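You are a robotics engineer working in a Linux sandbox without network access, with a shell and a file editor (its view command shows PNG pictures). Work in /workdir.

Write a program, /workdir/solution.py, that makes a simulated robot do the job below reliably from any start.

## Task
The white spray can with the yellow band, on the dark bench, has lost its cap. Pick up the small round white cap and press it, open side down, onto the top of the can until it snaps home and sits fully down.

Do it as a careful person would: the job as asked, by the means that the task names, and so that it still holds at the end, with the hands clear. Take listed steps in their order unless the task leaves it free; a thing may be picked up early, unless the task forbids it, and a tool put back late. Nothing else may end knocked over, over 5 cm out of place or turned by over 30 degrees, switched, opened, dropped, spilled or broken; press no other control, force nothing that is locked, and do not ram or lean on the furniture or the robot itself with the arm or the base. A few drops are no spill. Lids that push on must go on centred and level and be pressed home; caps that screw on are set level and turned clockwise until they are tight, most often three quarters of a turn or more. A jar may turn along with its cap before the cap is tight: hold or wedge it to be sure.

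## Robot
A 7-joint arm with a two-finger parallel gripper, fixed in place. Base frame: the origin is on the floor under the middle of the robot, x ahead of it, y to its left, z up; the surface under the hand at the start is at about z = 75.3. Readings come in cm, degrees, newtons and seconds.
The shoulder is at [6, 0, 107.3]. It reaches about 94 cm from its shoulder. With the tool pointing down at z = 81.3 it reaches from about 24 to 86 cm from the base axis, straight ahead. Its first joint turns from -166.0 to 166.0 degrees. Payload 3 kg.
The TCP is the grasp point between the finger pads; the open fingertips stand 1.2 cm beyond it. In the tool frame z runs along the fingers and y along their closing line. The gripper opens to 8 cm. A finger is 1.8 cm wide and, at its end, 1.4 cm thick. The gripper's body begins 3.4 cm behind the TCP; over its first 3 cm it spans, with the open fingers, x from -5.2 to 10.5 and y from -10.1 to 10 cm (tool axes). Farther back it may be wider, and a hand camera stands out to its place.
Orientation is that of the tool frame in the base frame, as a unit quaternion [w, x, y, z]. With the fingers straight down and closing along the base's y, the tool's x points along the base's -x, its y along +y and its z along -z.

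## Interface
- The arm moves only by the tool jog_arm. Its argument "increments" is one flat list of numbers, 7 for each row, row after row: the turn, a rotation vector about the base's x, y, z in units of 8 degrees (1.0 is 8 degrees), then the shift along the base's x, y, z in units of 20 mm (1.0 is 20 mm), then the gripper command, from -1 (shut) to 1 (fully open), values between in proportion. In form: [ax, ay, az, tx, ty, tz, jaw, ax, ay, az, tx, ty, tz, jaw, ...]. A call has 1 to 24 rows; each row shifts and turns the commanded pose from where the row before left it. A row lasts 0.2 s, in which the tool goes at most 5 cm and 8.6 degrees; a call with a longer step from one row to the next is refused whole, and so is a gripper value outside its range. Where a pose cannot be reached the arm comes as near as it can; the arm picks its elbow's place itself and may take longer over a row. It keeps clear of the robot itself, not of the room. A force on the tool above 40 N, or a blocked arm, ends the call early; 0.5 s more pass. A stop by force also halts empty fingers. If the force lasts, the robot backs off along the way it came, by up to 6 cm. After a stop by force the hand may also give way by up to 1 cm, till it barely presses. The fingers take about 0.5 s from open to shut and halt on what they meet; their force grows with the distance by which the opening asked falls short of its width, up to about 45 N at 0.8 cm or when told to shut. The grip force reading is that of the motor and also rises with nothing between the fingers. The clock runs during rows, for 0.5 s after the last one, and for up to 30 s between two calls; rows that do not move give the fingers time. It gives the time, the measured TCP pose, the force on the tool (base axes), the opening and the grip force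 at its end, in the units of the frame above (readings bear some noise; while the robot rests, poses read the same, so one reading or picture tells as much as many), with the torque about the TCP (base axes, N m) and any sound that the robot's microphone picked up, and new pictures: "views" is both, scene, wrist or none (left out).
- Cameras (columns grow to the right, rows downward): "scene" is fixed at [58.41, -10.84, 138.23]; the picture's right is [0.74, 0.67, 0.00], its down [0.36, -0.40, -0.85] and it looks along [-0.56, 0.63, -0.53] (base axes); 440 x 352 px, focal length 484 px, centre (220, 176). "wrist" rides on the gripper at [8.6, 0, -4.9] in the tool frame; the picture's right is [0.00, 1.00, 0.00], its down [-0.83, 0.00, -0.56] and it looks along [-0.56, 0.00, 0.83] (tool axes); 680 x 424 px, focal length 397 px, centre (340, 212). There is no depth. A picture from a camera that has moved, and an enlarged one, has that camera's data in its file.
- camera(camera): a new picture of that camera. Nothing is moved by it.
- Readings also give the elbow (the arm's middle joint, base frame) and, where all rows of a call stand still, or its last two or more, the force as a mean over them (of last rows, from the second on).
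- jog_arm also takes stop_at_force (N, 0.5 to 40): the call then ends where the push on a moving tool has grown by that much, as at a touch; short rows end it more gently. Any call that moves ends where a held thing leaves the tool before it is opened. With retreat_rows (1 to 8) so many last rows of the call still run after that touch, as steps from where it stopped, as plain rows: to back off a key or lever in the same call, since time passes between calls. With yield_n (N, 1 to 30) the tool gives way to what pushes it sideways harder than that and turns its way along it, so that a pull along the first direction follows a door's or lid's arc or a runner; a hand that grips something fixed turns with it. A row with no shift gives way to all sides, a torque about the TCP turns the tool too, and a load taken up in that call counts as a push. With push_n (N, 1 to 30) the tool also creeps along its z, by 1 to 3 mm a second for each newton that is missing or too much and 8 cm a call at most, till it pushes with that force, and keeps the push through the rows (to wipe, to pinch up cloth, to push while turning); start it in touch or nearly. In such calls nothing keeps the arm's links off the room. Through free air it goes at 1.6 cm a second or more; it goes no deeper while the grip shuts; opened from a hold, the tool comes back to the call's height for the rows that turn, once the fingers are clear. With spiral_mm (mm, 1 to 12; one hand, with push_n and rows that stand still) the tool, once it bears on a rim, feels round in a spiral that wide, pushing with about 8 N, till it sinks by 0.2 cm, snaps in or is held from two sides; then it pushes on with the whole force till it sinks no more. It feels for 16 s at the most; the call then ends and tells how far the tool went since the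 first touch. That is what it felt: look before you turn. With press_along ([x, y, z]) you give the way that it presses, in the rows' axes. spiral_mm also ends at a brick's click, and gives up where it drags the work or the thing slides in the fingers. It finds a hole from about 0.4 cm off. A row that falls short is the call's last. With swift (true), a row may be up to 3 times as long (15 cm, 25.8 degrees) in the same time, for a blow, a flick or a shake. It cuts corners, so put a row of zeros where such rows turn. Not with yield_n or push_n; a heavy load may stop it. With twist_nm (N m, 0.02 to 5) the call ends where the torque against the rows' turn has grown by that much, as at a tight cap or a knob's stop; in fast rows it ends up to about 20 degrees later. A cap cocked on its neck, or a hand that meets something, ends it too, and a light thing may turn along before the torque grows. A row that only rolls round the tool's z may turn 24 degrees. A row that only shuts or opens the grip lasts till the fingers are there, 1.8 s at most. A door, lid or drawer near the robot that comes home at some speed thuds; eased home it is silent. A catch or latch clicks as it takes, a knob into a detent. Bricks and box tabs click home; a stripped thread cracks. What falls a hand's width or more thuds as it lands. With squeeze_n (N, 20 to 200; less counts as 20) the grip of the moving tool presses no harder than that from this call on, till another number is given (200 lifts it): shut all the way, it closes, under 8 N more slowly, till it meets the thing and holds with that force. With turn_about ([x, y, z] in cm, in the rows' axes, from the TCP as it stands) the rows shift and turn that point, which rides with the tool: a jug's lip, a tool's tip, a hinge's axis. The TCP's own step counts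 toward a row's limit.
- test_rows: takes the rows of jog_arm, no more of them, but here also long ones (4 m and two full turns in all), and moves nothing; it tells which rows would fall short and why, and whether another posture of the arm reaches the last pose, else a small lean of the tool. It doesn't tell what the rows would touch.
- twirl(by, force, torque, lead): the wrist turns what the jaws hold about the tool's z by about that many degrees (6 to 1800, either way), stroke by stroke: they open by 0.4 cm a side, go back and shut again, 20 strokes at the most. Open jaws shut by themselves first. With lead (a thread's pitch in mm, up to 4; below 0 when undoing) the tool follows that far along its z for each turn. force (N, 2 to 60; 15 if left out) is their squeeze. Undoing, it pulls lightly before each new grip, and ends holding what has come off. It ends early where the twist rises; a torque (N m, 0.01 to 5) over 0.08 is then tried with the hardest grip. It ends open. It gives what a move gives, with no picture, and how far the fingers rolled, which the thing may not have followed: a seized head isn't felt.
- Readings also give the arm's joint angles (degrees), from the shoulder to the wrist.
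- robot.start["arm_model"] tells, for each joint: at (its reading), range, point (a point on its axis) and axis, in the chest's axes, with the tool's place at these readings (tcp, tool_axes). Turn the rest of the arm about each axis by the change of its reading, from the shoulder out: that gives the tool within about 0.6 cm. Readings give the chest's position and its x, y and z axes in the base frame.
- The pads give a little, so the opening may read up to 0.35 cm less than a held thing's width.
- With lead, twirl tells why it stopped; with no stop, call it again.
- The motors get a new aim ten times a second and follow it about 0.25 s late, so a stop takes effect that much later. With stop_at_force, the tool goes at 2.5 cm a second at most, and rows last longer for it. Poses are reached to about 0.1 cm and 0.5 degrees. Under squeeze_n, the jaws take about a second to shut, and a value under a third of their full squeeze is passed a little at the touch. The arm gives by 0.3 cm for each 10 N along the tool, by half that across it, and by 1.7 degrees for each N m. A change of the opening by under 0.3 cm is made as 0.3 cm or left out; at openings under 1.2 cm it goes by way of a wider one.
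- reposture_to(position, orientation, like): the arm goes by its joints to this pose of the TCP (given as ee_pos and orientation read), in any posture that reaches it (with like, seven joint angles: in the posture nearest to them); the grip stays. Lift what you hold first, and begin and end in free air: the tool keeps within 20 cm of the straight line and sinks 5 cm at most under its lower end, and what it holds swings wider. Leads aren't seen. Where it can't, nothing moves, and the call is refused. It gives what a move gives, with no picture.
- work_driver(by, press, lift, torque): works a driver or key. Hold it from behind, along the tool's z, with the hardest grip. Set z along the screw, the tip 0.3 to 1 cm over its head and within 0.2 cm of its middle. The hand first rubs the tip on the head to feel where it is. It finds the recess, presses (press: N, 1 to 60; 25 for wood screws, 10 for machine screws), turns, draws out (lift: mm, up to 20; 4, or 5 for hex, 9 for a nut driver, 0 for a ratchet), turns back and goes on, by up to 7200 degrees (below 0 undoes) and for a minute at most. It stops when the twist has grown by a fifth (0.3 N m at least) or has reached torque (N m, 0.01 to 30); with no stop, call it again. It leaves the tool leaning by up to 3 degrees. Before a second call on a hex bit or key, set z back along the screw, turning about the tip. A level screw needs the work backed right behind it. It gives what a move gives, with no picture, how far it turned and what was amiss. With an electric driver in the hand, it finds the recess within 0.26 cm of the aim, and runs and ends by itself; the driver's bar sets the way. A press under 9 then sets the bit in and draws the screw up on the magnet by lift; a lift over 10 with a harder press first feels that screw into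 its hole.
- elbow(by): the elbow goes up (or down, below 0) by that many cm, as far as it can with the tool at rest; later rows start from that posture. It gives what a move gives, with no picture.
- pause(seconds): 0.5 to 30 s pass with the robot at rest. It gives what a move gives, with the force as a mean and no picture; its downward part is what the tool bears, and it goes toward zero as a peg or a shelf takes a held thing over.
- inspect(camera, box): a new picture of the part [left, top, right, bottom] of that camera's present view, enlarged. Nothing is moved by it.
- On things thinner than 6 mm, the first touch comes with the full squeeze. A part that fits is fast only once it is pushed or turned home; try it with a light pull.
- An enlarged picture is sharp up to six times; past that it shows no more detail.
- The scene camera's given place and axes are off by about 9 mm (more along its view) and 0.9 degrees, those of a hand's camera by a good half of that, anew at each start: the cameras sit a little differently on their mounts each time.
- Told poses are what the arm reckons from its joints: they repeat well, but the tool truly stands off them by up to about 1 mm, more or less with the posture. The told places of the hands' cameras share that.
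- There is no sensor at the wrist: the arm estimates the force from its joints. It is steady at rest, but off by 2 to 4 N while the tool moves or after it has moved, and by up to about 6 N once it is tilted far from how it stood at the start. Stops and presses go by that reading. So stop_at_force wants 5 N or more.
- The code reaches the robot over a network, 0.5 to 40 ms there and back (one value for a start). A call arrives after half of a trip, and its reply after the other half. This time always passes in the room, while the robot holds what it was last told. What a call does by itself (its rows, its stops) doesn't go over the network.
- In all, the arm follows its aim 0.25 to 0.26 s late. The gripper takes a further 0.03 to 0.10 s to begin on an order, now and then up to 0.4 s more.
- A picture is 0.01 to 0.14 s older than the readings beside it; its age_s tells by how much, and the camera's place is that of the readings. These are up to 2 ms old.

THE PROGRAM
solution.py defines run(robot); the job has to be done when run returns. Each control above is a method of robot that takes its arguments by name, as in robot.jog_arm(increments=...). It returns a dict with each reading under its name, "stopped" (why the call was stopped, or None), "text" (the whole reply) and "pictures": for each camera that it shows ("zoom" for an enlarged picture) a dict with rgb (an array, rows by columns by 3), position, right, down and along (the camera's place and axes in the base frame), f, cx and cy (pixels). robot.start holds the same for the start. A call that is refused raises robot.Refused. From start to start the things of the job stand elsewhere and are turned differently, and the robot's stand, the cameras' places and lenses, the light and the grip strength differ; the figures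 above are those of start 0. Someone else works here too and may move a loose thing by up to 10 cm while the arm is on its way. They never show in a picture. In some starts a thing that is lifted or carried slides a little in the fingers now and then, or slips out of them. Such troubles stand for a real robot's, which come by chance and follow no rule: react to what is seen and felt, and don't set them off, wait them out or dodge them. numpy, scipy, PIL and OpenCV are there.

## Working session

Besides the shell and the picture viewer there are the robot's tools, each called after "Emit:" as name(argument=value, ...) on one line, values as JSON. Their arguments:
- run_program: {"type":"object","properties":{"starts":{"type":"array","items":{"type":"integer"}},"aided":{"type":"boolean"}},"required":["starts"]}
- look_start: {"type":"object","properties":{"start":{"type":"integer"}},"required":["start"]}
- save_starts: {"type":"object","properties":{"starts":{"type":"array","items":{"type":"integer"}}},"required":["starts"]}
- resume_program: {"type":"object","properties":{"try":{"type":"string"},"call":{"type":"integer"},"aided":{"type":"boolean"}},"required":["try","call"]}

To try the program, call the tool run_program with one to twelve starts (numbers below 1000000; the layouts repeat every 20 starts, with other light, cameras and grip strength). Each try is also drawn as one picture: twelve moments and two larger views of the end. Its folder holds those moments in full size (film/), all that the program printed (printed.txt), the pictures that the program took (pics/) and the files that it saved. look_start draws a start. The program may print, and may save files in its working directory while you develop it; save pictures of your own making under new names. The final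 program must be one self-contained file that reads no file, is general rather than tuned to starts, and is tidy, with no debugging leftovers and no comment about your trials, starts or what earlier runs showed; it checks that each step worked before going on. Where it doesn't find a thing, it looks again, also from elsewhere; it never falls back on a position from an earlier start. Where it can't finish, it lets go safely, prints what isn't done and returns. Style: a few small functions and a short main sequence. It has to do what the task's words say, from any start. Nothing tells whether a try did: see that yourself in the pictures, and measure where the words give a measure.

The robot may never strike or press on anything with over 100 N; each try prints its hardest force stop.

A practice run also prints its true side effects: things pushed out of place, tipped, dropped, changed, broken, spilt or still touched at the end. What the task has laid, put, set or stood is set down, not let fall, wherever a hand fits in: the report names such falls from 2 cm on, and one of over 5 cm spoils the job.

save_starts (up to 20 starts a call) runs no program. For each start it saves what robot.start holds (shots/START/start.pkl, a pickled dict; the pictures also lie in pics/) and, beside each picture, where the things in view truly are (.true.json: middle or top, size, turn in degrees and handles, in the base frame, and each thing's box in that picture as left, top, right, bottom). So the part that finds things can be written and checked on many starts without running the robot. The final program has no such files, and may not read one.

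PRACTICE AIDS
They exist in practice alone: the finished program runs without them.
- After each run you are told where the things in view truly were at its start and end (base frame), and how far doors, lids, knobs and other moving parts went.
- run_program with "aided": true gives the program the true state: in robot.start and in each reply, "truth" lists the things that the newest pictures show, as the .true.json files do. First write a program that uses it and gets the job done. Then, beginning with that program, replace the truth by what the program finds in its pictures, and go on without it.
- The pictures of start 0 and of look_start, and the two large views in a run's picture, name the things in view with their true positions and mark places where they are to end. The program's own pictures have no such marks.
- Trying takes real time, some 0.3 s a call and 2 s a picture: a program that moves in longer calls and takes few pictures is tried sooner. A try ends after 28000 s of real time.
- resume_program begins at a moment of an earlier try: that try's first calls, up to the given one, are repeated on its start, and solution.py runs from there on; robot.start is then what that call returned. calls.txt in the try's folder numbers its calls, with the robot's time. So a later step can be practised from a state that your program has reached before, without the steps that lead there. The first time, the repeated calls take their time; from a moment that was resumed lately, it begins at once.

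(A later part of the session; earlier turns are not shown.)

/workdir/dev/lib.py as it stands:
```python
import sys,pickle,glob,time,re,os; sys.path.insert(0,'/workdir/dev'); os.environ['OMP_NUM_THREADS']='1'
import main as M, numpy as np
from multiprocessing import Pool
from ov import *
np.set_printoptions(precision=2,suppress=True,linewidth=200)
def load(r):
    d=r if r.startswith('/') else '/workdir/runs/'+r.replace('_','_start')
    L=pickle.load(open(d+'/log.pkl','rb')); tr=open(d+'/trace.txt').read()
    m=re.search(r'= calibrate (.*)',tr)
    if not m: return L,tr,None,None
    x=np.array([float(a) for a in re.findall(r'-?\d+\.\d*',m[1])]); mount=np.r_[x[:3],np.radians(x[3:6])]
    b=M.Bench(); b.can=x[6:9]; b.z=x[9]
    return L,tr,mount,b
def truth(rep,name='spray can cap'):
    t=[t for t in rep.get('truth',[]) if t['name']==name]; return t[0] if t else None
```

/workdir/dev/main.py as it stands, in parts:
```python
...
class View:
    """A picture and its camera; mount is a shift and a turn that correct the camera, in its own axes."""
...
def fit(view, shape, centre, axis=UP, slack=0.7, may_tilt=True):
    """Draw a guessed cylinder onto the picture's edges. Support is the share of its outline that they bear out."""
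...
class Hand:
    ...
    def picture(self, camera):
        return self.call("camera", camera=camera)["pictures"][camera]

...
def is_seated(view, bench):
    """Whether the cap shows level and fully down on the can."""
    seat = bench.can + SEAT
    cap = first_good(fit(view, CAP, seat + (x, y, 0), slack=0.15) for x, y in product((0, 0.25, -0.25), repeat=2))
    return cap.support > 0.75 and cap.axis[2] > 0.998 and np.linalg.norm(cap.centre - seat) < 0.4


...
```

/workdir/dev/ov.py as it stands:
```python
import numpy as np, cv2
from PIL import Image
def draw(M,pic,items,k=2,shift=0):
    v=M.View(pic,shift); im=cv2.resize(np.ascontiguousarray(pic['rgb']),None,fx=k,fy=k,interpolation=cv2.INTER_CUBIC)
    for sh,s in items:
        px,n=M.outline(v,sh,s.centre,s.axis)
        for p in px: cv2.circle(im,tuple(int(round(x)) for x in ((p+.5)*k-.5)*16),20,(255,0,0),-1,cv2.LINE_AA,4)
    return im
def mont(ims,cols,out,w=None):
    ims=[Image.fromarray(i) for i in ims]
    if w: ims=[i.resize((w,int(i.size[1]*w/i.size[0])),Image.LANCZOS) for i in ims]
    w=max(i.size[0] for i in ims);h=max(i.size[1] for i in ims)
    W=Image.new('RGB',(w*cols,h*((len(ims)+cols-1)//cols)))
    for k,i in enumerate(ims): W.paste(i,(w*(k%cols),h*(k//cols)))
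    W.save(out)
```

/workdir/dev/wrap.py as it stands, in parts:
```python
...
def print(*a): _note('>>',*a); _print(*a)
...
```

```bash
cd /workdir/dev; python3 - <<'E'
from lib import *
for r in ('027_7','027_16','027_40'):
    L,tr,m,b=load(r); seat=b.can+M.SEAT
    I=[i for i,(n,k,rep) in enumerate(L) if n=='camera'][-2:]
    for i in I:
        v=M.View(L[i][2]['pictures']['wrist'],m); c=M.fit(v,M.CAP,seat+.15*M.UP,slack=.2)
        print(r,i,np.subtract(truth(L[i][2])['centre'],truth(L[i][2],'spray can')['centre']),c.centre-seat,round(c.support,2),M.is_seated(v,b))
E
tail -22 ../runs/027_start16/trace.txt | cut -c1-130
```

```text
027_7 37 [-0.1  0.   7.6] [ 0.02 -0.04  0.16] 1.0 True
027_7 49 [0.  0.  7.5] [-0.   -0.    0.02] 0.98 True
027_16 40 [0.  0.  7.6] [-0.02  0.01  0.16] 0.95 True
027_16 53 [0.  0.  7.5] [-0.    0.01  0.02] 0.98 True
027_40 38 [0.  0.  7.6] [ 0.01 -0.07  0.13] 0.98 True
027_40 51 [0.  0.  7.5] [ 0.   -0.02  0.01] 0.98 True
#37 jog [] t=45.1 p=[19.97, 32.56, 91.9] F=[3.0, -2.0, 7.4] w=5.9 
  = press 7.6
#38 jog [30] t=47.0 p=[19.97, 32.55, 91.91] F=[2.0, -0.4, -1.1] w=7.99 
#39 jog [] t=48.2 p=[20.0, 32.49, 98.76] F=[1.7, 0.8, 0.4] w=7.99 
#40 wrist [(can, 20.0, 32.6, 83.6, 0), (cap, 20.0, 32.6, 91.2, 0)]
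#41 jog [30] t=49.8 p=[20.0, 32.51, 98.76] F=[1.8, 0.9, 0.5] w=0.0 
#42 jog [] t=51.1 p=[19.98, 32.52, 94.9] F=[2.9, 0.6, 1.1] w=0.0 
#43 jog [] t=51.9 p=[19.92, 32.57, 94.78] F=[2.8, -0.8, -0.4] w=0.0 
#44 jog [] t=52.6 p=[19.94, 32.57, 94.55] F=[2.6, -2.0, -0.1] w=0.0 
#45 jog [] t=53.3 p=[19.94, 32.57, 94.35] F=[1.4, -0.5, -0.7] w=0.0 
#46 jog [] t=54.0 p=[19.94, 32.6, 94.25] F=[1.9, -0.4, 4.5] w=0.0 
#47 jog [] t=54.8 p=[19.95, 32.61, 94.24] F=[1.4, -1.7, 8.0] w=0.0 
#48 jog [] t=55.5 p=[19.93, 32.61, 94.23] F=[2.1, -1.7, 12.7] w=0.0 
#49 jog [] t=56.2 p=[19.94, 32.61, 94.15] F=[2.0, -2.6, 14.5] w=0.0 {heard: snap}
#50 jog [] t=57.0 p=[19.91, 32.56, 94.15] F=[2.8, -1.0, 7.7] w=0.0 
  = press 13.4
#51 jog [30] t=59.0 p=[19.91, 32.56, 94.17] F=[0.5, 0.1, -0.5] w=7.96 
#52 jog [] t=60.1 p=[19.92, 32.46, 101.24] F=[1.4, 2.8, -0.2] w=7.96 
#53 wrist [(can, 20.0, 32.6, 83.6, 0), (cap, 20.0, 32.6, 91.1, 0)]
  = first_good [19.94 32.58 91.1 ] [-0.  0.  1.] 0.98
  = is_seated True [19.94 32.57 91.12]
>> Done: the cap has snapped home and sits fully down on the can.
```

```bash
cd /workdir; cp dev/main.py solution.py; wc solution.py; sed -n 1,400p solution.py
```

```text
  768  4462 35989 solution.py
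"""Put the white cap on the spray can and press it until it snaps home.

Lengths are in cm, angles in degrees, forces in N. Can, cap and mug are found as cylinders
whose outline is fitted to the edges in a picture. The cap's axis points to its closed end.
"""
from collections import namedtuple
from itertools import product

import cv2
import numpy as np
from scipy.ndimage import map_coordinates, maximum_filter
from scipy.optimize import least_squares
from scipy.spatial.distance import cdist
from scipy.spatial.transform import Rotation

Shape = namedtuple("Shape", "radius height")
Sighting = namedtuple("Sighting", "centre axis support")

CAN = Shape(3.09, 13.1)  # without the nozzle
CAP = Shape(2.895, 3.68)
MUG = Shape(3.9, 9.5)
NOZZLE_HEIGHT = 2.4
TRAY_HEIGHT = 3.5
BENCH_Z = 75.3  # a first guess; the can tells the true height

UP = np.array([0.0, 0.0, 1.0])
SEAT = (CAN.height / 2 + 0.25 + CAP.height / 2) * UP  # from the can's middle to the fitted cap's
SHOULDER = np.array([6.0, 0.0, 107.3])
HIGH = 112  # height over the floor at which the arm may change its posture
HOVER = 25.5  # height of the tool over the bench for looking and travelling
LOW = 9.5  # the same for carrying the cap over the tray's rim
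GAP = NOZZLE_HEIGHT + 1.5  # the cap is lined up this far over its seat
FINGERTIP = 1.2
OPENING = 7.0
SQUEEZE = 30
PRESS_FORCE = 30
LEAN_RANGE = (-30, 60)  # within it, a hand at the cap's height clears the bench
PATIENCE = 40  # each attempt uses up 1, each setback its cost


class Setback(Exception):
    """A step did not work."""

    def __init__(self, reason, cost=4):
        super().__init__(reason)
        self.cost = cost


# ---------------------------------------------------------------- geometry

def unit(v):
    return v / (np.linalg.norm(v, axis=-1, keepdims=True) + 1e-9)


def at_height(point, z):
    return np.array([point[0], point[1], z])


def apart(a, b):
    """Horizontal distance."""
    return np.linalg.norm((a - b)[..., :2], axis=-1)


def wrap(angle):
    return (angle + 180) % 360 - 180


def heading(yaw):
    return np.array([np.cos(np.radians(yaw)), np.sin(np.radians(yaw)), 0.0])


def yaw_of(direction):
    return np.degrees(np.arctan2(direction[1], direction[0]))


def bearing(point):
    return yaw_of(point - SHOULDER)


def polar(yaw, reach, z):
    """The point at this bearing and horizontal distance from the shoulder."""
    return at_height(SHOULDER + reach * heading(yaw), z)


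def facing(yaw, lean=0, roll=0):
    """Fingers down and the wrist camera looking towards yaw; a lean above 0 raises the camera."""
    return Rotation.from_euler("ZYX", [yaw, 180 + lean, roll], degrees=True)


def change(pose, other):
    """The shift and the turn from one pose to another."""
    return other[0] - pose[0], (other[1] * pose[1].inv()).as_rotvec(degrees=True)


def wrist_twist(position, rotation):
    """Roughly how far the last joint is from the middle of its range."""
    return wrap(yaw_of(rotation.apply([0, 1, 0])) - bearing(position) - 135)


def is_awkward(position, rotation):
    """Whether the pose would wind the wrist to its limit, or fold it back against the forearm."""
    return abs(wrist_twist(position, rotation)) > 145 or apart(position - rotation.apply(45 * UP), SHOULDER) < 26


def righting_lean(axis_in_tool):
    """The lean of the hand at which a cap that is held like this is upright."""
    return np.degrees(np.arctan2(axis_in_tool[0], -axis_in_tool[2]))


def box(*spans, step=1.5):
    """Points that fill a box."""
    return np.array(list(product(*[np.linspace(a, b, int((b - a) / step) + 2) for a, b in spans])))


# ---------------------------------------------------------------- seeing

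class View:
    """A picture and its camera; mount is a shift and a turn that correct the camera, in its own axes."""

    def __init__(self, picture, mount=np.zeros(6)):
        axes = np.array([picture[name] for name in ("right", "down", "along")], float)
        self.eye = picture["position"] + mount[:3] @ axes
        self.axes = Rotation.from_rotvec(mount[3:] @ axes).apply(axes)
        self.f, self.middle = picture["f"], np.array([picture["cx"], picture["cy"]]) - 0.5
        self.rgb = cv2.GaussianBlur(np.asarray(picture["rgb"], np.float32), (0, 0), 0.8)
        self.grain = np.median(np.linalg.norm(np.diff(self.rgb, axis=1), axis=2))
        hue, saturation, self.value = cv2.split(cv2.cvtColor(self.rgb, cv2.COLOR_RGB2HSV))
        self.yellow = (abs(hue - 45) < 15) & (saturation > 0.6) & (self.value > 40)
        self.pale = (saturation < 0.4) & (self.value > 95)

    def project(self, points):
        local = (points - self.eye) @ self.axes.T
        return self.middle + self.f * local[..., :2] / np.maximum(local[..., 2:], 1.0)

    def shows(self, pixels):
        return np.all((pixels > 2) & (pixels < np.array(self.value.shape[::-1]) - 3), axis=-1)

    def scale(self, point):
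        """Pixels per cm."""
        return self.f / max((point - self.eye) @ self.axes[2], 5.0)

    def area(self, pixels):
        """Mask of the convex hull of these pixels."""
        hull = cv2.convexHull(np.round(pixels).astype(np.int32))
        return cv2.fillConvexPoly(np.zeros(self.value.shape, np.uint8), hull, 1) > 0

    def within(self, mask, points):
        return points[sample(mask, self.project(points)) > 0.5]


def sample(layer, pixels, mode="constant"):
    return map_coordinates(np.asarray(layer, np.float32), [pixels[..., 1], pixels[..., 0]], order=1, mode=mode)


def outline(view, shape, centre, axis=UP):
    """Pixels and normals along a cylinder's near rim (48), far rim (24) and two sides (12 each)."""
    part = np.repeat([0, 1, 2], [48, 24, 24])[:, None]
    around = np.r_[np.linspace(-0.98, 0.98, 48), np.linspace(-0.95, 0.95, 24), [-1] * 12, [1] * 12][:, None]
    along = np.r_[[0.5] * 48, [-0.5] * 24, np.tile(np.linspace(-0.44, 0.44, 12), 2)][:, None]
    to_eye = view.eye - centre[..., None, :]
    rise = to_eye @ axis[:, None]
    aside = to_eye - rise * axis
    arc = np.arccos(shape.radius / np.maximum(np.linalg.norm(aside, axis=-1, keepdims=True), shape.radius))
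    angle = around * np.where((part == 0) & (abs(rise) > shape.height / 2), np.pi, arc)
    spokes = np.cos(angle) * unit(aside) + np.sin(angle) * np.cross(axis, unit(aside))
    points = centre[..., None, :] + shape.radius * spokes + np.copysign(shape.height, rise) * along * axis
    pixels = view.project(points)
    tangents = view.project(points + 0.01 * np.where(part == 2, axis, np.cross(axis, spokes))) - pixels
    return pixels, unit(tangents)[..., ::-1] * [1, -1]


def nearest_edges(view, pixels, normals, reach):
    """How far along each normal the likeliest edge lies, and how clear it is, from 0 to 1."""
    steps = 0.25 * np.arange(-int(4 * reach) - 3, int(4 * reach) + 4)
    lines = pixels[:, None] + steps[:, None] * normals[:, None]
    colours = np.stack([sample(view.rgb[..., c], lines, "nearest") for c in range(3)], axis=-1)
    slope = np.linalg.norm(colours[:, 4:] - colours[:, :-4], axis=-1)
    floor = np.maximum(np.maximum(slope[:, 2:], slope[:, :-2]), 2 + 2 * view.grain)
    clarity = (slope[:, 1:-1] >= floor) * slope[:, 1:-1] / (slope[:, 1:-1] + 15)
    best = np.argmax(clarity * np.exp(-0.5 * (steps[3:-3] / reach) ** 2), axis=1)
    return steps[3:-3][best], clarity[np.arange(len(best)), best] * view.shows(pixels)


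def fit(view, shape, centre, axis=UP, slack=0.7, may_tilt=True):
    """Draw a guessed cylinder onto the picture's edges. Support is the share of its outline that they bear out."""
    scale = view.scale(centre)

    def pose(q):
        return centre + q[:3], unit(axis + q[3:] / shape.radius) if may_tilt else axis

    def misfit(q):
        gaps = np.sum((outline(view, shape, *pose(q))[0] - pixels) * normals, axis=1) - offsets
        return np.r_[gaps * np.sqrt(clarity), 0.1 * q]

    q = np.zeros(6 if may_tilt else 3)
    for reach in np.geomspace(max(slack * scale, 4), max(0.1 * scale, 2), 5):
        pixels, normals = outline(view, shape, *pose(q))
        offsets, clarity = nearest_edges(view, pixels, normals, reach)
        q = least_squares(misfit, q, loss="cauchy", f_scale=reach / 5, max_nfev=8).x
    pixels, normals = outline(view, shape, *pose(q))
    on_edge = nearest_edges(view, pixels, normals, max(0.07 * scale, 1))[1] > 0
    return Sighting(*pose(q), on_edge.sum() / max(view.shows(pixels).sum(), 50))


def candidates(view, shape, grid, axes=(UP,), count=3):
    """The places of the grid and the axes whose outline best matches the picture."""
    if not len(grid):
        return
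    tone = np.log(view.rgb + 25)
    field = np.sum((cv2.Sobel(tone, -1, 1, 0) + 1j * cv2.Sobel(tone, -1, 0, 1)) ** 2, axis=2)
    field /= abs(field) + 0.15
    blur = 0.2 * view.scale(np.median(grid, axis=0))
    real, imaginary = (cv2.GaussianBlur(np.float32(part), (0, 0), blur) for part in (field.real, field.imag))

    def match(centres, axis):
        pixels, normals = outline(view, shape, centres, axis)
        wanted = (normals @ [1, 1j]) ** 2
        return np.mean(sample(real, pixels) * wanted.real + sample(imaginary, pixels) * wanted.imag, axis=1)

    batches = np.array_split(grid, len(grid) // 1000 + 1)
    scores = np.array([np.concatenate([match(batch, axis) for batch in batches]) for axis in axes])
    for _ in range(count):
        which, where = np.unravel_index(scores.argmax(), scores.shape)
        yield grid[where], axes[which]
        scores[:, apart(grid, grid[where]) < 2] = -1


def best_of(sightings, support):
    return max((s for s in sightings if s.support > support), key=lambda s: s.support, default=None)


def first_good(sightings):
    """The best of sightings that come in the order of their likelihood; a later one has to be clearly better."""
    best = Sighting(np.zeros(3), UP, 0)
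    for sighting in sightings:
        if sighting.support > best.support + 0.05:
            best = sighting
        if best.support > 0.9:
            break
    return best


def find_standing(view, shape, bench):
    """Pale cylinders on the bench. Their support allows for a camera that sits a little askew."""
    grid = view.within(view.pale, bench.grid(shape.height / 2 + np.linspace(-2.4, 2.4, 5)))
    for centre, _ in candidates(view, shape, grid):
        upright = best_of([fit(view, shape, centre + rise * UP, may_tilt=False) for rise in (0, 1.5, -1.5)], 0.3)
        if upright and abs(upright.centre[2] - bench.z - shape.height / 2) < 4.5:
            askew = fit(view, shape, upright.centre)
            yield upright._replace(support=max(upright.support, askew.support * (askew.axis[2] > 0.996)))


def find_can(view, bench):
    """The pale cylinder of the can's size that has a yellow band round its foot."""
    def banded(can):
        front = yaw_of(view.eye - can.centre)
        band = [can.centre + CAN.radius * heading(front + a) - 4.8 * UP for a in range(-50, 51, 10)]
        return sample(view.yellow, view.project(np.array(band))).mean() > 0.3

    return best_of(filter(banded, find_standing(view, CAN, bench)), 0.65)


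def oriented(view, cap):
    """The cap with its axis towards its closed end. An open end has a rim that is brighter than what lies within."""
    axis = cap.axis * np.sign(cap.axis @ (view.eye - cap.centre))
    aside = unit(np.cross(axis, view.eye - cap.centre))
    angles = np.radians(np.r_[75:130:3, -75:-130:-3])[:, None]
    spokes = CAP.radius * (np.cos(angles) * np.cross(aside, axis) + np.sin(angles) * aside)
    points = cap.centre + CAP.height / 2 * axis + np.linspace(0.76, 1, 15)[:, None, None] * spokes
    blue = sample(view.rgb[..., 2], view.project(points), "nearest") + 1
    is_open = np.median(blue[8:].max(axis=0) / blue[:5].mean(axis=0)) > 1.07 + 0.25 * abs(axis[2])
    return cap._replace(axis=-axis if is_open else axis)


def cap_guesses(view, bench):
    """Likely centres and axes of the cap: standing on the bench, on top of the can, tipped over."""
    free = ~view.area(outline(view, CAN, bench.can)[0])
    if bench.mug is not None:
        free &= ~view.area(outline(view, MUG, bench.mug)[0])
    standing = list(candidates(view, CAP, view.within(free & maximum_filter(view.pale, 51), bench.grid(2.1))))
    yield from standing
    nearby = box((-1.5, 1.5), (-1.5, 1.5), (0, 0.2), step=0.3) * [1, 1, 4]
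    yield from candidates(view, CAP, bench.can + SEAT + nearby / 2, count=1)
    tipped = [[unit(heading(a) + rise * UP) for a in range(0, 360, 24)] for rise in (0, 0.3, 0.65, 1.2, 2.4)]
    lying = list(candidates(view, CAP, view.within(free & view.pale, bench.grid(3.1)), tipped[0]))
    places = [at_height(place, bench.z + 3.1) for place, _ in standing + lying] + [bench.can + SEAT]
    for place, axes in product(places, tipped):
        yield from candidates(view, CAP, place + nearby, axes, count=1)


def find_cap(view, bench):
    def sightings():
        for centre, axis in cap_guesses(view, bench):
            for slack in 0.3, 0.7:
                cap = fit(view, CAP, centre, axis, slack)
                if np.linalg.norm(cap.centre - centre) < 0.06 * np.linalg.norm(view.eye - centre):
                    in_view = view.shows(outline(view, CAP, cap.centre, cap.axis)[0]).mean()
                    yield cap._replace(support=cap.support * in_view)

    cap = first_good(sightings())
    return oriented(view, cap) if cap.support > 0.75 else None


def find_tray_rim(view, bench):
    """Points along the rim of the yellow tray, if it is in view."""
    can_area = view.area(outline(view, Shape(CAN.radius + 0.5, CAN.height + 1), bench.can)[0])
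    count, labels, stats, _ = cv2.connectedComponentsWithStats(np.uint8(view.yellow & ~can_area))
    if count < 2:
        return None
    inside = view.area(np.argwhere(labels == 1 + stats[1:, cv2.CC_STAT_AREA].argmax())[:, ::-1])
    grid = np.mgrid[-40:40:0.15, -40:40:0.15, 0:1].reshape(3, -1).T + at_height(view.eye, bench.z)
    grid = view.within(inside, view.within(inside, grid) + TRAY_HEIGHT * UP)
    if not 150 < len(grid) * 0.15 ** 2 < 220:
        return None
    middle, size, angle = cv2.minAreaRect(np.float32(grid[:, :2]))
    corners = cv2.boxPoints((middle, (size[0] - 0.3, size[1] - 0.3), angle))
    return np.linspace(corners, np.roll(corners, 1, axis=0), 40).reshape(-1, 2)


# ---------------------------------------------------------------- the bench and the hand

class Bench:
    """Where the bench's top and the things on it were last seen."""

    FINGER = np.r_[box((-1, 1), (3, OPENING / 2 + 1.6), (-0.8, FINGERTIP), step=0.5),
                   box((-1.1, 1.1), (3, OPENING / 2 + 2.8), (-3.4, -1.2), step=0.7)]
    HAND = np.r_[FINGER, FINGER * [1, -1, 1], box((-5.3, 5.3), (-10.3, 10.3), (-10, -3.4)),
                 box((5, 10.5), (-2.5, 2.5), (-10, -3.4)), box((-5, 5), (-5, 5), (-26, -10), step=2.5)]

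    def __init__(self):
        self.z, self.can, self.cap, self.mug, self.tray = BENCH_Z, None, None, None, None
        self.handle = []  # the places round the mug where its handle may be

    def grid(self, heights):
        """The places where a thing may be: in reach, and near the can once that is known."""
        grid = np.stack(np.meshgrid(np.r_[-50:100:0.6], np.r_[-90:90:0.6], self.z + heights), axis=-1).reshape(-1, 3)
        grid = grid[abs(apart(grid, SHOULDER) - 57) < 35]
        return grid if self.can is None else grid[apart(grid, self.can) < 50]

    def survey(self, view):
        can = find_can(view, self)
        if can:
            self.can = at_height(can.centre, self.can[2])
        mug = best_of((s for s in find_standing(view, MUG, self) if apart(s.centre, self.can) > 6), 0.7)
        if mug:
            ring = mug.centre + 2.5 * UP + [5.6 * heading(a) for a in range(0, 360, 10)]
            self.mug, self.handle = mug.centre, ring[sample(~view.pale, view.project(ring)) < 1]
        tray = find_tray_rim(view, self)
        if tray is not None:
            self.tray = tray

    def clearance(self, position, rotation):
        """The room, beyond a margin, between the hand in this pose and the can, the mug and the tray."""
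        on_can = np.linalg.norm(position - self.can - SEAT) < 3
        posts = [] if on_can else [(*self.can[:2], CAN.radius + 0.8, CAN.height + NOZZLE_HEIGHT)]
        posts += [] if self.mug is None else [(*self.mug[:2], MUG.radius + 0.8, MUG.height + 0.5)]
        posts += [(*point[:2], 2.6, MUG.height) for point in self.handle]
        posts += [] if self.tray is None else [(*point, 0.4, TRAY_HEIGHT) for point in self.tray]
        posts = np.reshape(posts, (-1, 4))
        along = rotation.apply(UP)
        to_elbow = SHOULDER + 30 * UP - position
        wrist = position - 20.7 * along + 8.8 * unit(to_elbow - (to_elbow @ along) * along)
        points = np.r_[position + rotation.apply(self.HAND), wrist + box((-7, 7), (-7, 7), (-5.5, 0), step=3)]
        beside = cdist(points[:, :2], posts[:, :2]) - posts[:, 2]
        return np.maximum(beside, points[:, 2:] - self.z - posts[:, 3]).min(initial=10)

    def is_clear(self, poses):
        """Whether the hand has room all along the way through these poses."""
        for a, b in zip(poses, poses[1:]):
            shift, turn = change(a, b)
            for part in np.linspace(0.1, 1, 10):
                if self.clearance(a[0] + part * shift, Rotation.from_rotvec(part * turn, degrees=True) * a[1]) < 0:
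                    return False
        return True


class Hand:
    """The robot's controls, with the commanded pose kept track of."""

    def __init__(self, robot):
        self.robot, self.reply, self.jaw = robot, robot.start, 1.0
        self.aim = self.position, self.rotation
        self.mount = np.zeros(6)
        self.load = None  # the held cap, in the tool's frame
        self.snapped = False
        self.chosen, self.failed = self.aim, []  # the pose last chosen; those that ended in a setback, with its cost

    @property
    def position(self):
        return np.array(self.reply["ee_pos"], float)

    @property
    def rotation(self):
        return Rotation.from_quat(np.roll(self.reply["orientation"], -1))

    @property
    def holding(self):
        return self.load is not None and abs(self.reply["width"] - 2 * CAP.radius) < 0.6

    @property
```

```bash
cd /workdir; sed -n 400,800p solution.py
```

```text
    @property
    def holds_upright(self):
        return self.holding and abs(righting_lean(self.load.axis)) < 15 and abs(self.load.centre[0]) < 1

    def failures_at(self, pose):
        return sum(cost for failed, cost in self.failed if all(np.linalg.norm(change(pose, failed), axis=1) < (2, 9)))

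    def call(self, control, **arguments):
        try:
            return getattr(self.robot, control)(**arguments)
        except self.robot.Refused as refusal:
            raise Setback(refusal) from refusal

    def row(self, shift, turn):
        return [float(v) for v in (*turn / 8, *shift / 2, self.jaw)]

    def jog(self, shift, turn=np.zeros(3), rows=1, **options):
        """Shift and turn the tool in equal rows. Returns why it ended early, if it did."""
        self.aim = self.aim[0] + shift, Rotation.from_rotvec(turn, degrees=True) * self.aim[1]
        for done in range(0, rows, 24):
            increments = self.row(shift / rows, turn / rows) * min(24, rows - done)
            self.reply = self.call("jog_arm", increments=increments, **options)
            self.snapped |= "snap" in str(self.reply.get("heard"))
            if self.reply["stopped"] or "out of reach" in self.reply["text"]:
                self.aim = self.position, self.rotation
                if "left the tool" in self.reply["text"]:
                    self.grip(OPENING)
                    raise Setback("the cap slipped out of the fingers", cost=0)
                return self.reply["stopped"] or "a pose was out of reach"
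        return None

    def move(self, position, rotation=None, step=3.0, **options):
        shift, turn = change(self.aim, (position, self.aim[1] if rotation is None else rotation))
        rows = int(max(np.linalg.norm(shift) / step, np.linalg.norm(turn) / 8)) + 1
        trouble = self.jog(shift, turn, rows, **options)
        if trouble:
            raise Setback(trouble)

    def route(self, position, rotation):
        """The poses that lead to this one: straight up first, then across without winding the wrist past its limit."""
        above = at_height(self.aim[0], position[2])
        poses = [(above, self.aim[1])] if self.aim[0][2] < position[2] - 0.5 else []
        if abs(wrist_twist(*self.aim) - wrist_twist(position, rotation)) > 150:
            halfway = (above + position) / 2
            poses.append((halfway, facing(bearing(halfway) + 45)))
        return poses + [(position, rotation)]

    def travel(self, position, rotation):
        for pose in self.route(position, rotation):
            self.move(*pose)

    def reaches(self, position, rotation, z):
        """Whether the arm can travel at height z and come down to this pose, with a little to spare."""
        poses = [self.aim] + self.route(at_height(position, z), rotation) + [(position - 3 * UP, rotation)]
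        increments = [value for a, b in zip(poses, poses[1:]) for value in self.row(*change(a, b))]
        return "every row is in reach" in self.call("test_rows", increments=increments)["text"]

    def straighten(self, yaw):
        """Rise, and go by the joints to the plain posture at this bearing."""
        self.jog(max(HIGH - self.aim[0][2], 0) * UP, rows=12)
        position, orientation = polar(yaw, 44, HIGH).tolist(), np.roll(facing(yaw).as_quat(), 1).tolist()
        like = [float(yaw), -20, 0, 130, 0, 70, 0]
        self.reply = self.call("reposture_to", position=position, orientation=orientation, like=like)
        self.aim = self.position, self.rotation

    def grip(self, opening):
        self.jaw, self.load = opening / 4 - 1, None
        self.jog(np.zeros(3), rows=3, squeeze_n=SQUEEZE)

    def release(self, z):
        """Open the fingers wide and go straight up to this height."""
        self.grip(8)
        self.move(at_height(self.position, z))

    def carries(self, cap):
        """Note where the cap sits in the fingers."""
        to_tool = self.rotation.inv()
        self.load = cap._replace(centre=to_tool.apply(cap.centre - self.position), axis=to_tool.apply(cap.axis))

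    def picture(self, camera):
        return self.call("camera", camera=camera)["pictures"][camera]

    def look(self):
        return View(self.picture("wrist"), self.mount)


def clear_post(hand):
    """If the forearm is behind the post on the robot's stand, fold the arm and bring it past over the shoulder."""
    yaw, reach, z = bearing(hand.position), apart(hand.position, SHOULDER), hand.position[2]
    if yaw < 100 or hand.reaches(polar(70, 44, HIGH), facing(70), HIGH):
        return
    hand.move(polar(yaw + 8, reach + 8, z))
    for waypoint in (160, 46, 112), (175, 28, 123), (160, 10, 130), (60, 30, 123):
        hand.move(polar(*waypoint), facing(70))
    hand.straighten(70)


# ---------------------------------------------------------------- finding things

def places_to_look(hand, bench, find, last_seen):
    """Where the thing was last seen, where the scene camera shows it, then all over the bench."""
    if last_seen is not None:
        yield last_seen
    middle = bearing(hand.position if last_seen is None else last_seen)
    for turn, reach in [(0, 38), (-30, 38), (-25, 60), (0, 72), (25, 60), (30, 38), (55, 44), (0, 52), (-55, 44)]:
        hint = find(View(hand.picture("scene")), bench)
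        if hint and hint.support > 0.85 and (last_seen is None or apart(hint.centre, last_seen) > 3):
            last_seen = hint.centre
            yield last_seen
        yield polar(np.clip(middle + turn, -100, 100), reach, bench.z)


def locate(hand, bench, find, last_seen, name, stand_off=0):
    """Bring the wrist camera over a thing. Returns the sighting and the view."""
    for place in places_to_look(hand, bench, find, last_seen):
        for _ in range(3):
            reach = np.clip(apart(place, SHOULDER) - stand_off, 32, 72)
            pose = polar(bearing(place), reach, bench.z + HOVER), facing(bearing(place))
            if not hand.reaches(*pose, bench.z + HOVER):
                break
            hand.travel(*pose)
            view = hand.look()
            seen = find(view, bench)
            if seen is None:
                break
            if apart(seen.centre, place) < 2.5:
                return seen, view
            place = seen.centre
    raise Setback(f"the {name} is nowhere to be seen", cost=12)


def calibrate(hand, bench):
    """Find how the wrist camera truly sits, such that the can shows upright and in one place from all sides."""
    can = locate(hand, bench, find_can, bench.can, "can")[0].centre
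    bench.can, pictures = can, [hand.picture("wrist")]
    for turn, roll, distance in ((-40, -15, 10), (0, 25, 16), (50, -15, 10)):
        rotation = facing(bearing(can) + turn, 0, roll)
        hand.move(can + CAN.height / 2 * UP - distance * rotation.apply(UP), rotation)
        pictures.append(hand.picture("wrist"))
    rows, seen = [np.c_[np.zeros((6, 3)), np.diag(np.repeat([0.05, 3.0], 3))]], [np.zeros(6)]
    sightings = [(view, can) for view in map(View, pictures) if (can := find_can(view, bench))]
    if len(sightings) < 3:
        raise Setback("the can went out of sight")
    for view, can in sightings:
        can = fit(view, CAN, can.centre)
        for rise in (CAN.height / 2, -CAN.height / 2):
            end = can.centre + rise * can.axis
            rows.append(np.c_[np.eye(3), -view.axes.T, -np.cross(view.axes, end - view.eye).T])
            seen.append(end - rise * UP)
    solution, misfit = np.linalg.lstsq(np.vstack(rows), np.concatenate(seen), rcond=None)[:2]
    if misfit[0] > 0.2:
        raise Setback("the views of the can disagree")
    bench.can, bench.z, hand.mount = solution[:3], solution[2] - CAN.height / 2, solution[3:]


def see_held_cap(hand, view):
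    """Measure the cap in the fingers, where it may have slid. Returns whether it could be made out."""
    shifts = [(aside, 0, down) for down in (0, 0.9) for aside in (0, 0.7, -0.7)]
    centres = hand.position + hand.rotation.apply(hand.load.centre + shifts)
    axes = (hand.rotation * Rotation.from_euler("y", [[0], [18], [-18]], degrees=True)).apply(hand.load.axis)
    cap = first_good(fit(view, CAP, centre, axis) for axis in axes for centre in centres)
    if cap.support > 0.65:
        hand.carries(cap)
    return cap.support > 0.65


def is_seated(view, bench):
    """Whether the cap shows level and fully down on the can."""
    seat = bench.can + SEAT
    cap = first_good(fit(view, CAP, seat + (x, y, 0), slack=0.15) for x, y in product((0, 0.25, -0.25), repeat=2))
    return cap.support > 0.75 and cap.axis[2] > 0.998 and np.linalg.norm(cap.centre - seat) < 0.4


# ---------------------------------------------------------------- handling the cap

def choose_pose(hand, bench, options, purpose, ample=0.8):
    """Of options (cost, poses), the first pose of the cheapest one whose poses all have room and are in reach."""
    ranked = []
    for cost, poses in options:
        room = min(bench.clearance(*pose) for pose in poses)
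        if room > 0 and not any(is_awkward(*pose) for pose in poses):
            ranked.append((cost - 15 * min(room, ample) + 10 * hand.failures_at(poses[0]), poses))
    for _, poses in sorted(ranked, key=lambda option: option[0])[:60]:
        if all(hand.reaches(*pose, bench.z + HOVER) for pose in poses):
            hand.chosen = poses[0]
            return poses[0]
    raise Setback(f"there is no room to {purpose}")


def grasps(cap, bench):
    """Grasps across the cap's diameter; those from which it is soonest upright cost least."""
    ahead = bearing(cap.centre)
    if abs(cap.axis[2]) > 0.99:
        yaws = ahead + np.arange(0, 360, 7.5)
    else:
        yaws = yaw_of(cap.axis) + np.array([0, 12, -12, 180, 192, 168])
    deep = cap.centre[2] + 0.4 + 0.4 * abs(cap.axis[2])
    over_rim = max(deep, bench.z + TRAY_HEIGHT + FINGERTIP + 0.1)
    ways = [(over_rim, 0, 0)] + [(deep, lean, 0) for lean in (0, -20, -30)] + [(deep, 0, r) for r in (14, -14, 28, -28)]
    for yaw, (z, lean, roll) in product(yaws, ways):
        rotation = facing(yaw, lean, roll)
        axis = rotation.inv().apply(cap.axis)
        needed = righting_lean(axis)
        turning = abs(needed - np.clip(needed, *LEAN_RANGE)) + 80 * (abs(needed) > 10) + 200 * abs(axis[1])
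        cost = turning + abs(roll) + 25 * (z - deep) + 0.05 * abs(wrap(yaw - ahead))
        yield cost, [(at_height(cap.centre, z), rotation)]


def approach(hand, bench, cap):
    """Bring the open fingers round the cap, once a near view bears out how it lies. Returns that sighting."""
    hand.grip(OPENING)
    for _ in range(3):
        position, rotation = choose_pose(hand, bench, grasps(cap, bench), "grasp the cap")
        hand.travel(at_height(position, bench.z + HOVER - 5), rotation)
        hand.move(position + 5 * UP, step=1, stop_at_force=10)
        view = hand.look()
        near = first_good(fit(view, CAP, cap.centre + rise * UP, cap.axis, 0.5) for rise in (0, 0.6, 1.2, -0.6))
        if abs(near.axis @ unit(view.eye - near.centre)) > 0.4:
            near = oriented(view, near)
        if near.support > 0.55 and np.linalg.norm(near.centre - cap.centre) < 0.6 and near.axis @ cap.axis > 0.97:
            hand.move(at_height(near.centre, position[2]), step=0.25, stop_at_force=8)
            return near
        if near.support < 0.75:
            break
        cap = near
    raise Setback("the cap is not where it was seen")


def grasp(hand, bench):
    cap, view = locate(hand, bench, find_cap, bench.cap, "cap", stand_off=5)
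    bench.cap = cap.centre
    bench.survey(view)
    cap = approach(hand, bench, cap)
    hand.grip(0)
    closing = hand.rotation.apply([0, 1, 0])
    hand.carries(cap._replace(axis=unit(cap.axis - (cap.axis @ closing) * closing)))
    if not hand.holding:
        hand.grip(OPENING)
        raise Setback("the fingers missed the cap")


def resting_places(load, bench):
    """Poses that rest the held cap between the things on the bench, each with the grasp that would follow."""
    needed = righting_lean(load.axis)
    lean = np.clip(needed, *LEAN_RANGE)
    if not (abs(needed - lean) < 35 or abs(abs(needed - lean) - 90) < 15):
        lean = np.clip((needed + 45) % 90 - 45, *LEAN_RANGE)
    tilt = wrap(needed - lean)
    height = abs(heading(tilt)) @ [CAP.height / 2, CAP.radius, 0]
    tray = bench.cap if bench.tray is None else at_height(bench.tray.mean(axis=0), 0)
    middle = bearing((tray + (bench.can if bench.mug is None else bench.mug)) / 2)
    for reach, aside, turn in product(range(41, 60, 3), range(-12, 13, 3), range(-90, 91, 30)):
        spot, yaw = polar(middle, reach, bench.z + height) + aside * heading(middle + 90), middle + turn
        release = spot - facing(yaw, lean).apply(load.centre), facing(yaw, lean)
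        regrasp = spot + 0.5 * UP, facing(yaw + 180 * (-135 < tilt < -45), -20 * (abs(tilt) > 45))
        yield abs(aside) + abs(reach - 48) + abs(turn) / 10 + apart(spot, bench.cap) / 2, [release, regrasp]


def set_down(hand, bench):
    """Stand the held cap on a free part of the bench, as near to upright as the hand can turn it."""
    position, rotation = choose_pose(hand, bench, resting_places(hand.load, bench), "set the cap down", ample=3)
    low_way = [hand.aim] + hand.route(at_height(position, bench.z + LOW), rotation)
    hand.travel(at_height(position, bench.z + (LOW if bench.is_clear(low_way) else HOVER - 4)), rotation)
    hand.move(position + 1.5 * UP, step=1, stop_at_force=10)
    if not hand.jog(-2.7 * UP, rows=18, stop_at_force=6):
        raise Setback("there is nothing under the cap to set it on")
    bench.cap = hand.position + rotation.apply(hand.load.centre)
    hand.release(bench.z + HOVER)


def over_can(hand, bench):
    """The pose in which the held cap is level and centred, clear of the nozzle."""
    rotation = Rotation.from_rotvec(np.cross(hand.aim[1].apply(hand.load.axis), UP)) * hand.aim[1]
    return bench.can + SEAT + GAP * UP - rotation.apply(hand.load.centre), rotation


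def line_up(hand, bench):
    """Bring the held cap to 1 cm over its seat, by sight. Returns False if it needs a better grip first."""
    if not hand.holds_upright:
        return False
    hand.move(at_height(hand.aim[0], over_can(hand, bench)[0][2]))
    for _ in range(6):
        view = hand.look()
        if not (see_held_cap(hand, view) and hand.holds_upright):
            return False
        if apart(hand.position, bench.can) < 2:
            can = fit(view, CAN, bench.can, may_tilt=False)
            bench.can = (can if can.support > 0.6 else locate(hand, bench, find_can, bench.can, "can")[0]).centre
        position, rotation = over_can(hand, bench)
        shift, turn = change(hand.aim, (position, rotation))
        if np.linalg.norm(shift) < 0.3 and np.linalg.norm(turn) < 3:
            hand.move(position - (GAP - 1) * UP, rotation, step=0.5, stop_at_force=8)
            return True
        hand.travel(position, rotation)
    raise Setback("the cap could not be centred over the can")


def press(hand, depth):
    """Go straight down in small steps till the cap snaps or the full force is reached. Returns the force."""
    line, rest = hand.aim[0], hand.reply["contact_force"][2]
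    floor, force = line[2] - depth, 0
    while not hand.snapped and force < PRESS_FORCE and hand.position[2] > floor and hand.aim[0][2] > floor - 2:
        trim = 0.4 * (line - hand.position) * (force < 4)
        trouble = hand.jog(at_height(trim, -0.2))
        if trouble:
            raise Setback(trouble)
        force = hand.reply["contact_force"][2] - rest
    hand.move(at_height(hand.aim[0], hand.position[2] - 0.1), step=0.5)
    return force


def press_home(hand, bench):
    """Press the cap on; if it slides in the fingers before it snaps, let go and press on its top."""
    force = press(hand, 1.7)
    if hand.snapped:
        return
    if not 8 < force < PRESS_FORCE:
        raise Setback("the cap missed its seat")
    bench.cap = bench.can + SEAT
    hand.release(hand.position[2] + 7)
    cap = fit(hand.look(), CAP, bench.cap + 0.3 * UP, slack=0.4)
    if cap.support < 0.55 or np.linalg.norm(cap.centre - bench.cap) > 0.8:
        raise Setback("the cap does not rest on the can")
    hand.grip(0)
    hand.move(cap.centre + (CAP.height / 2 + FINGERTIP + 0.8) * UP, facing(bearing(cap.centre)), step=1)
    press(hand, 1.5)


def attempt(hand, bench):
    """One go at the job, from whatever state things are in."""
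    if not hand.mount.any():
        clear_post(hand)
        calibrate(hand, bench)
    if np.abs(hand.reply["joint angles"])[[2, 4]].max() > 110 and not hand.holding:
        hand.straighten(bearing(bench.can))
    if not hand.holding:
        grasp(hand, bench)
    if line_up(hand, bench):
        press_home(hand, bench)
    else:
        set_down(hand, bench)


def finish(hand, bench):
    """Let go, lift the hand clear and look whether the cap sits as it should."""
    if hand.holding and not hand.snapped:
        set_down(hand, bench)
    hand.release(bench.z + HOVER)
    if not hand.snapped:
        raise Setback("the cap has not snapped home on the can")
    if not is_seated(hand.look(), bench):
        raise Setback("the cap snapped, but is not seen to sit level and fully down")


def run(robot):
    hand, bench, patience = Hand(robot), Bench(), PATIENCE
    while patience > 0 and not hand.snapped:
        patience -= 1
        try:
            attempt(hand, bench)
        except Setback as setback:
            print(f"Setback: {setback}.")
            patience -= setback.cost
            hand.failed.append((hand.chosen, setback.cost))
    try:
        finish(hand, bench)
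        print("Done: the cap has snapped home and sits fully down on the can.")
    except Setback as setback:
        print(f"Not done: {setback}.")
```

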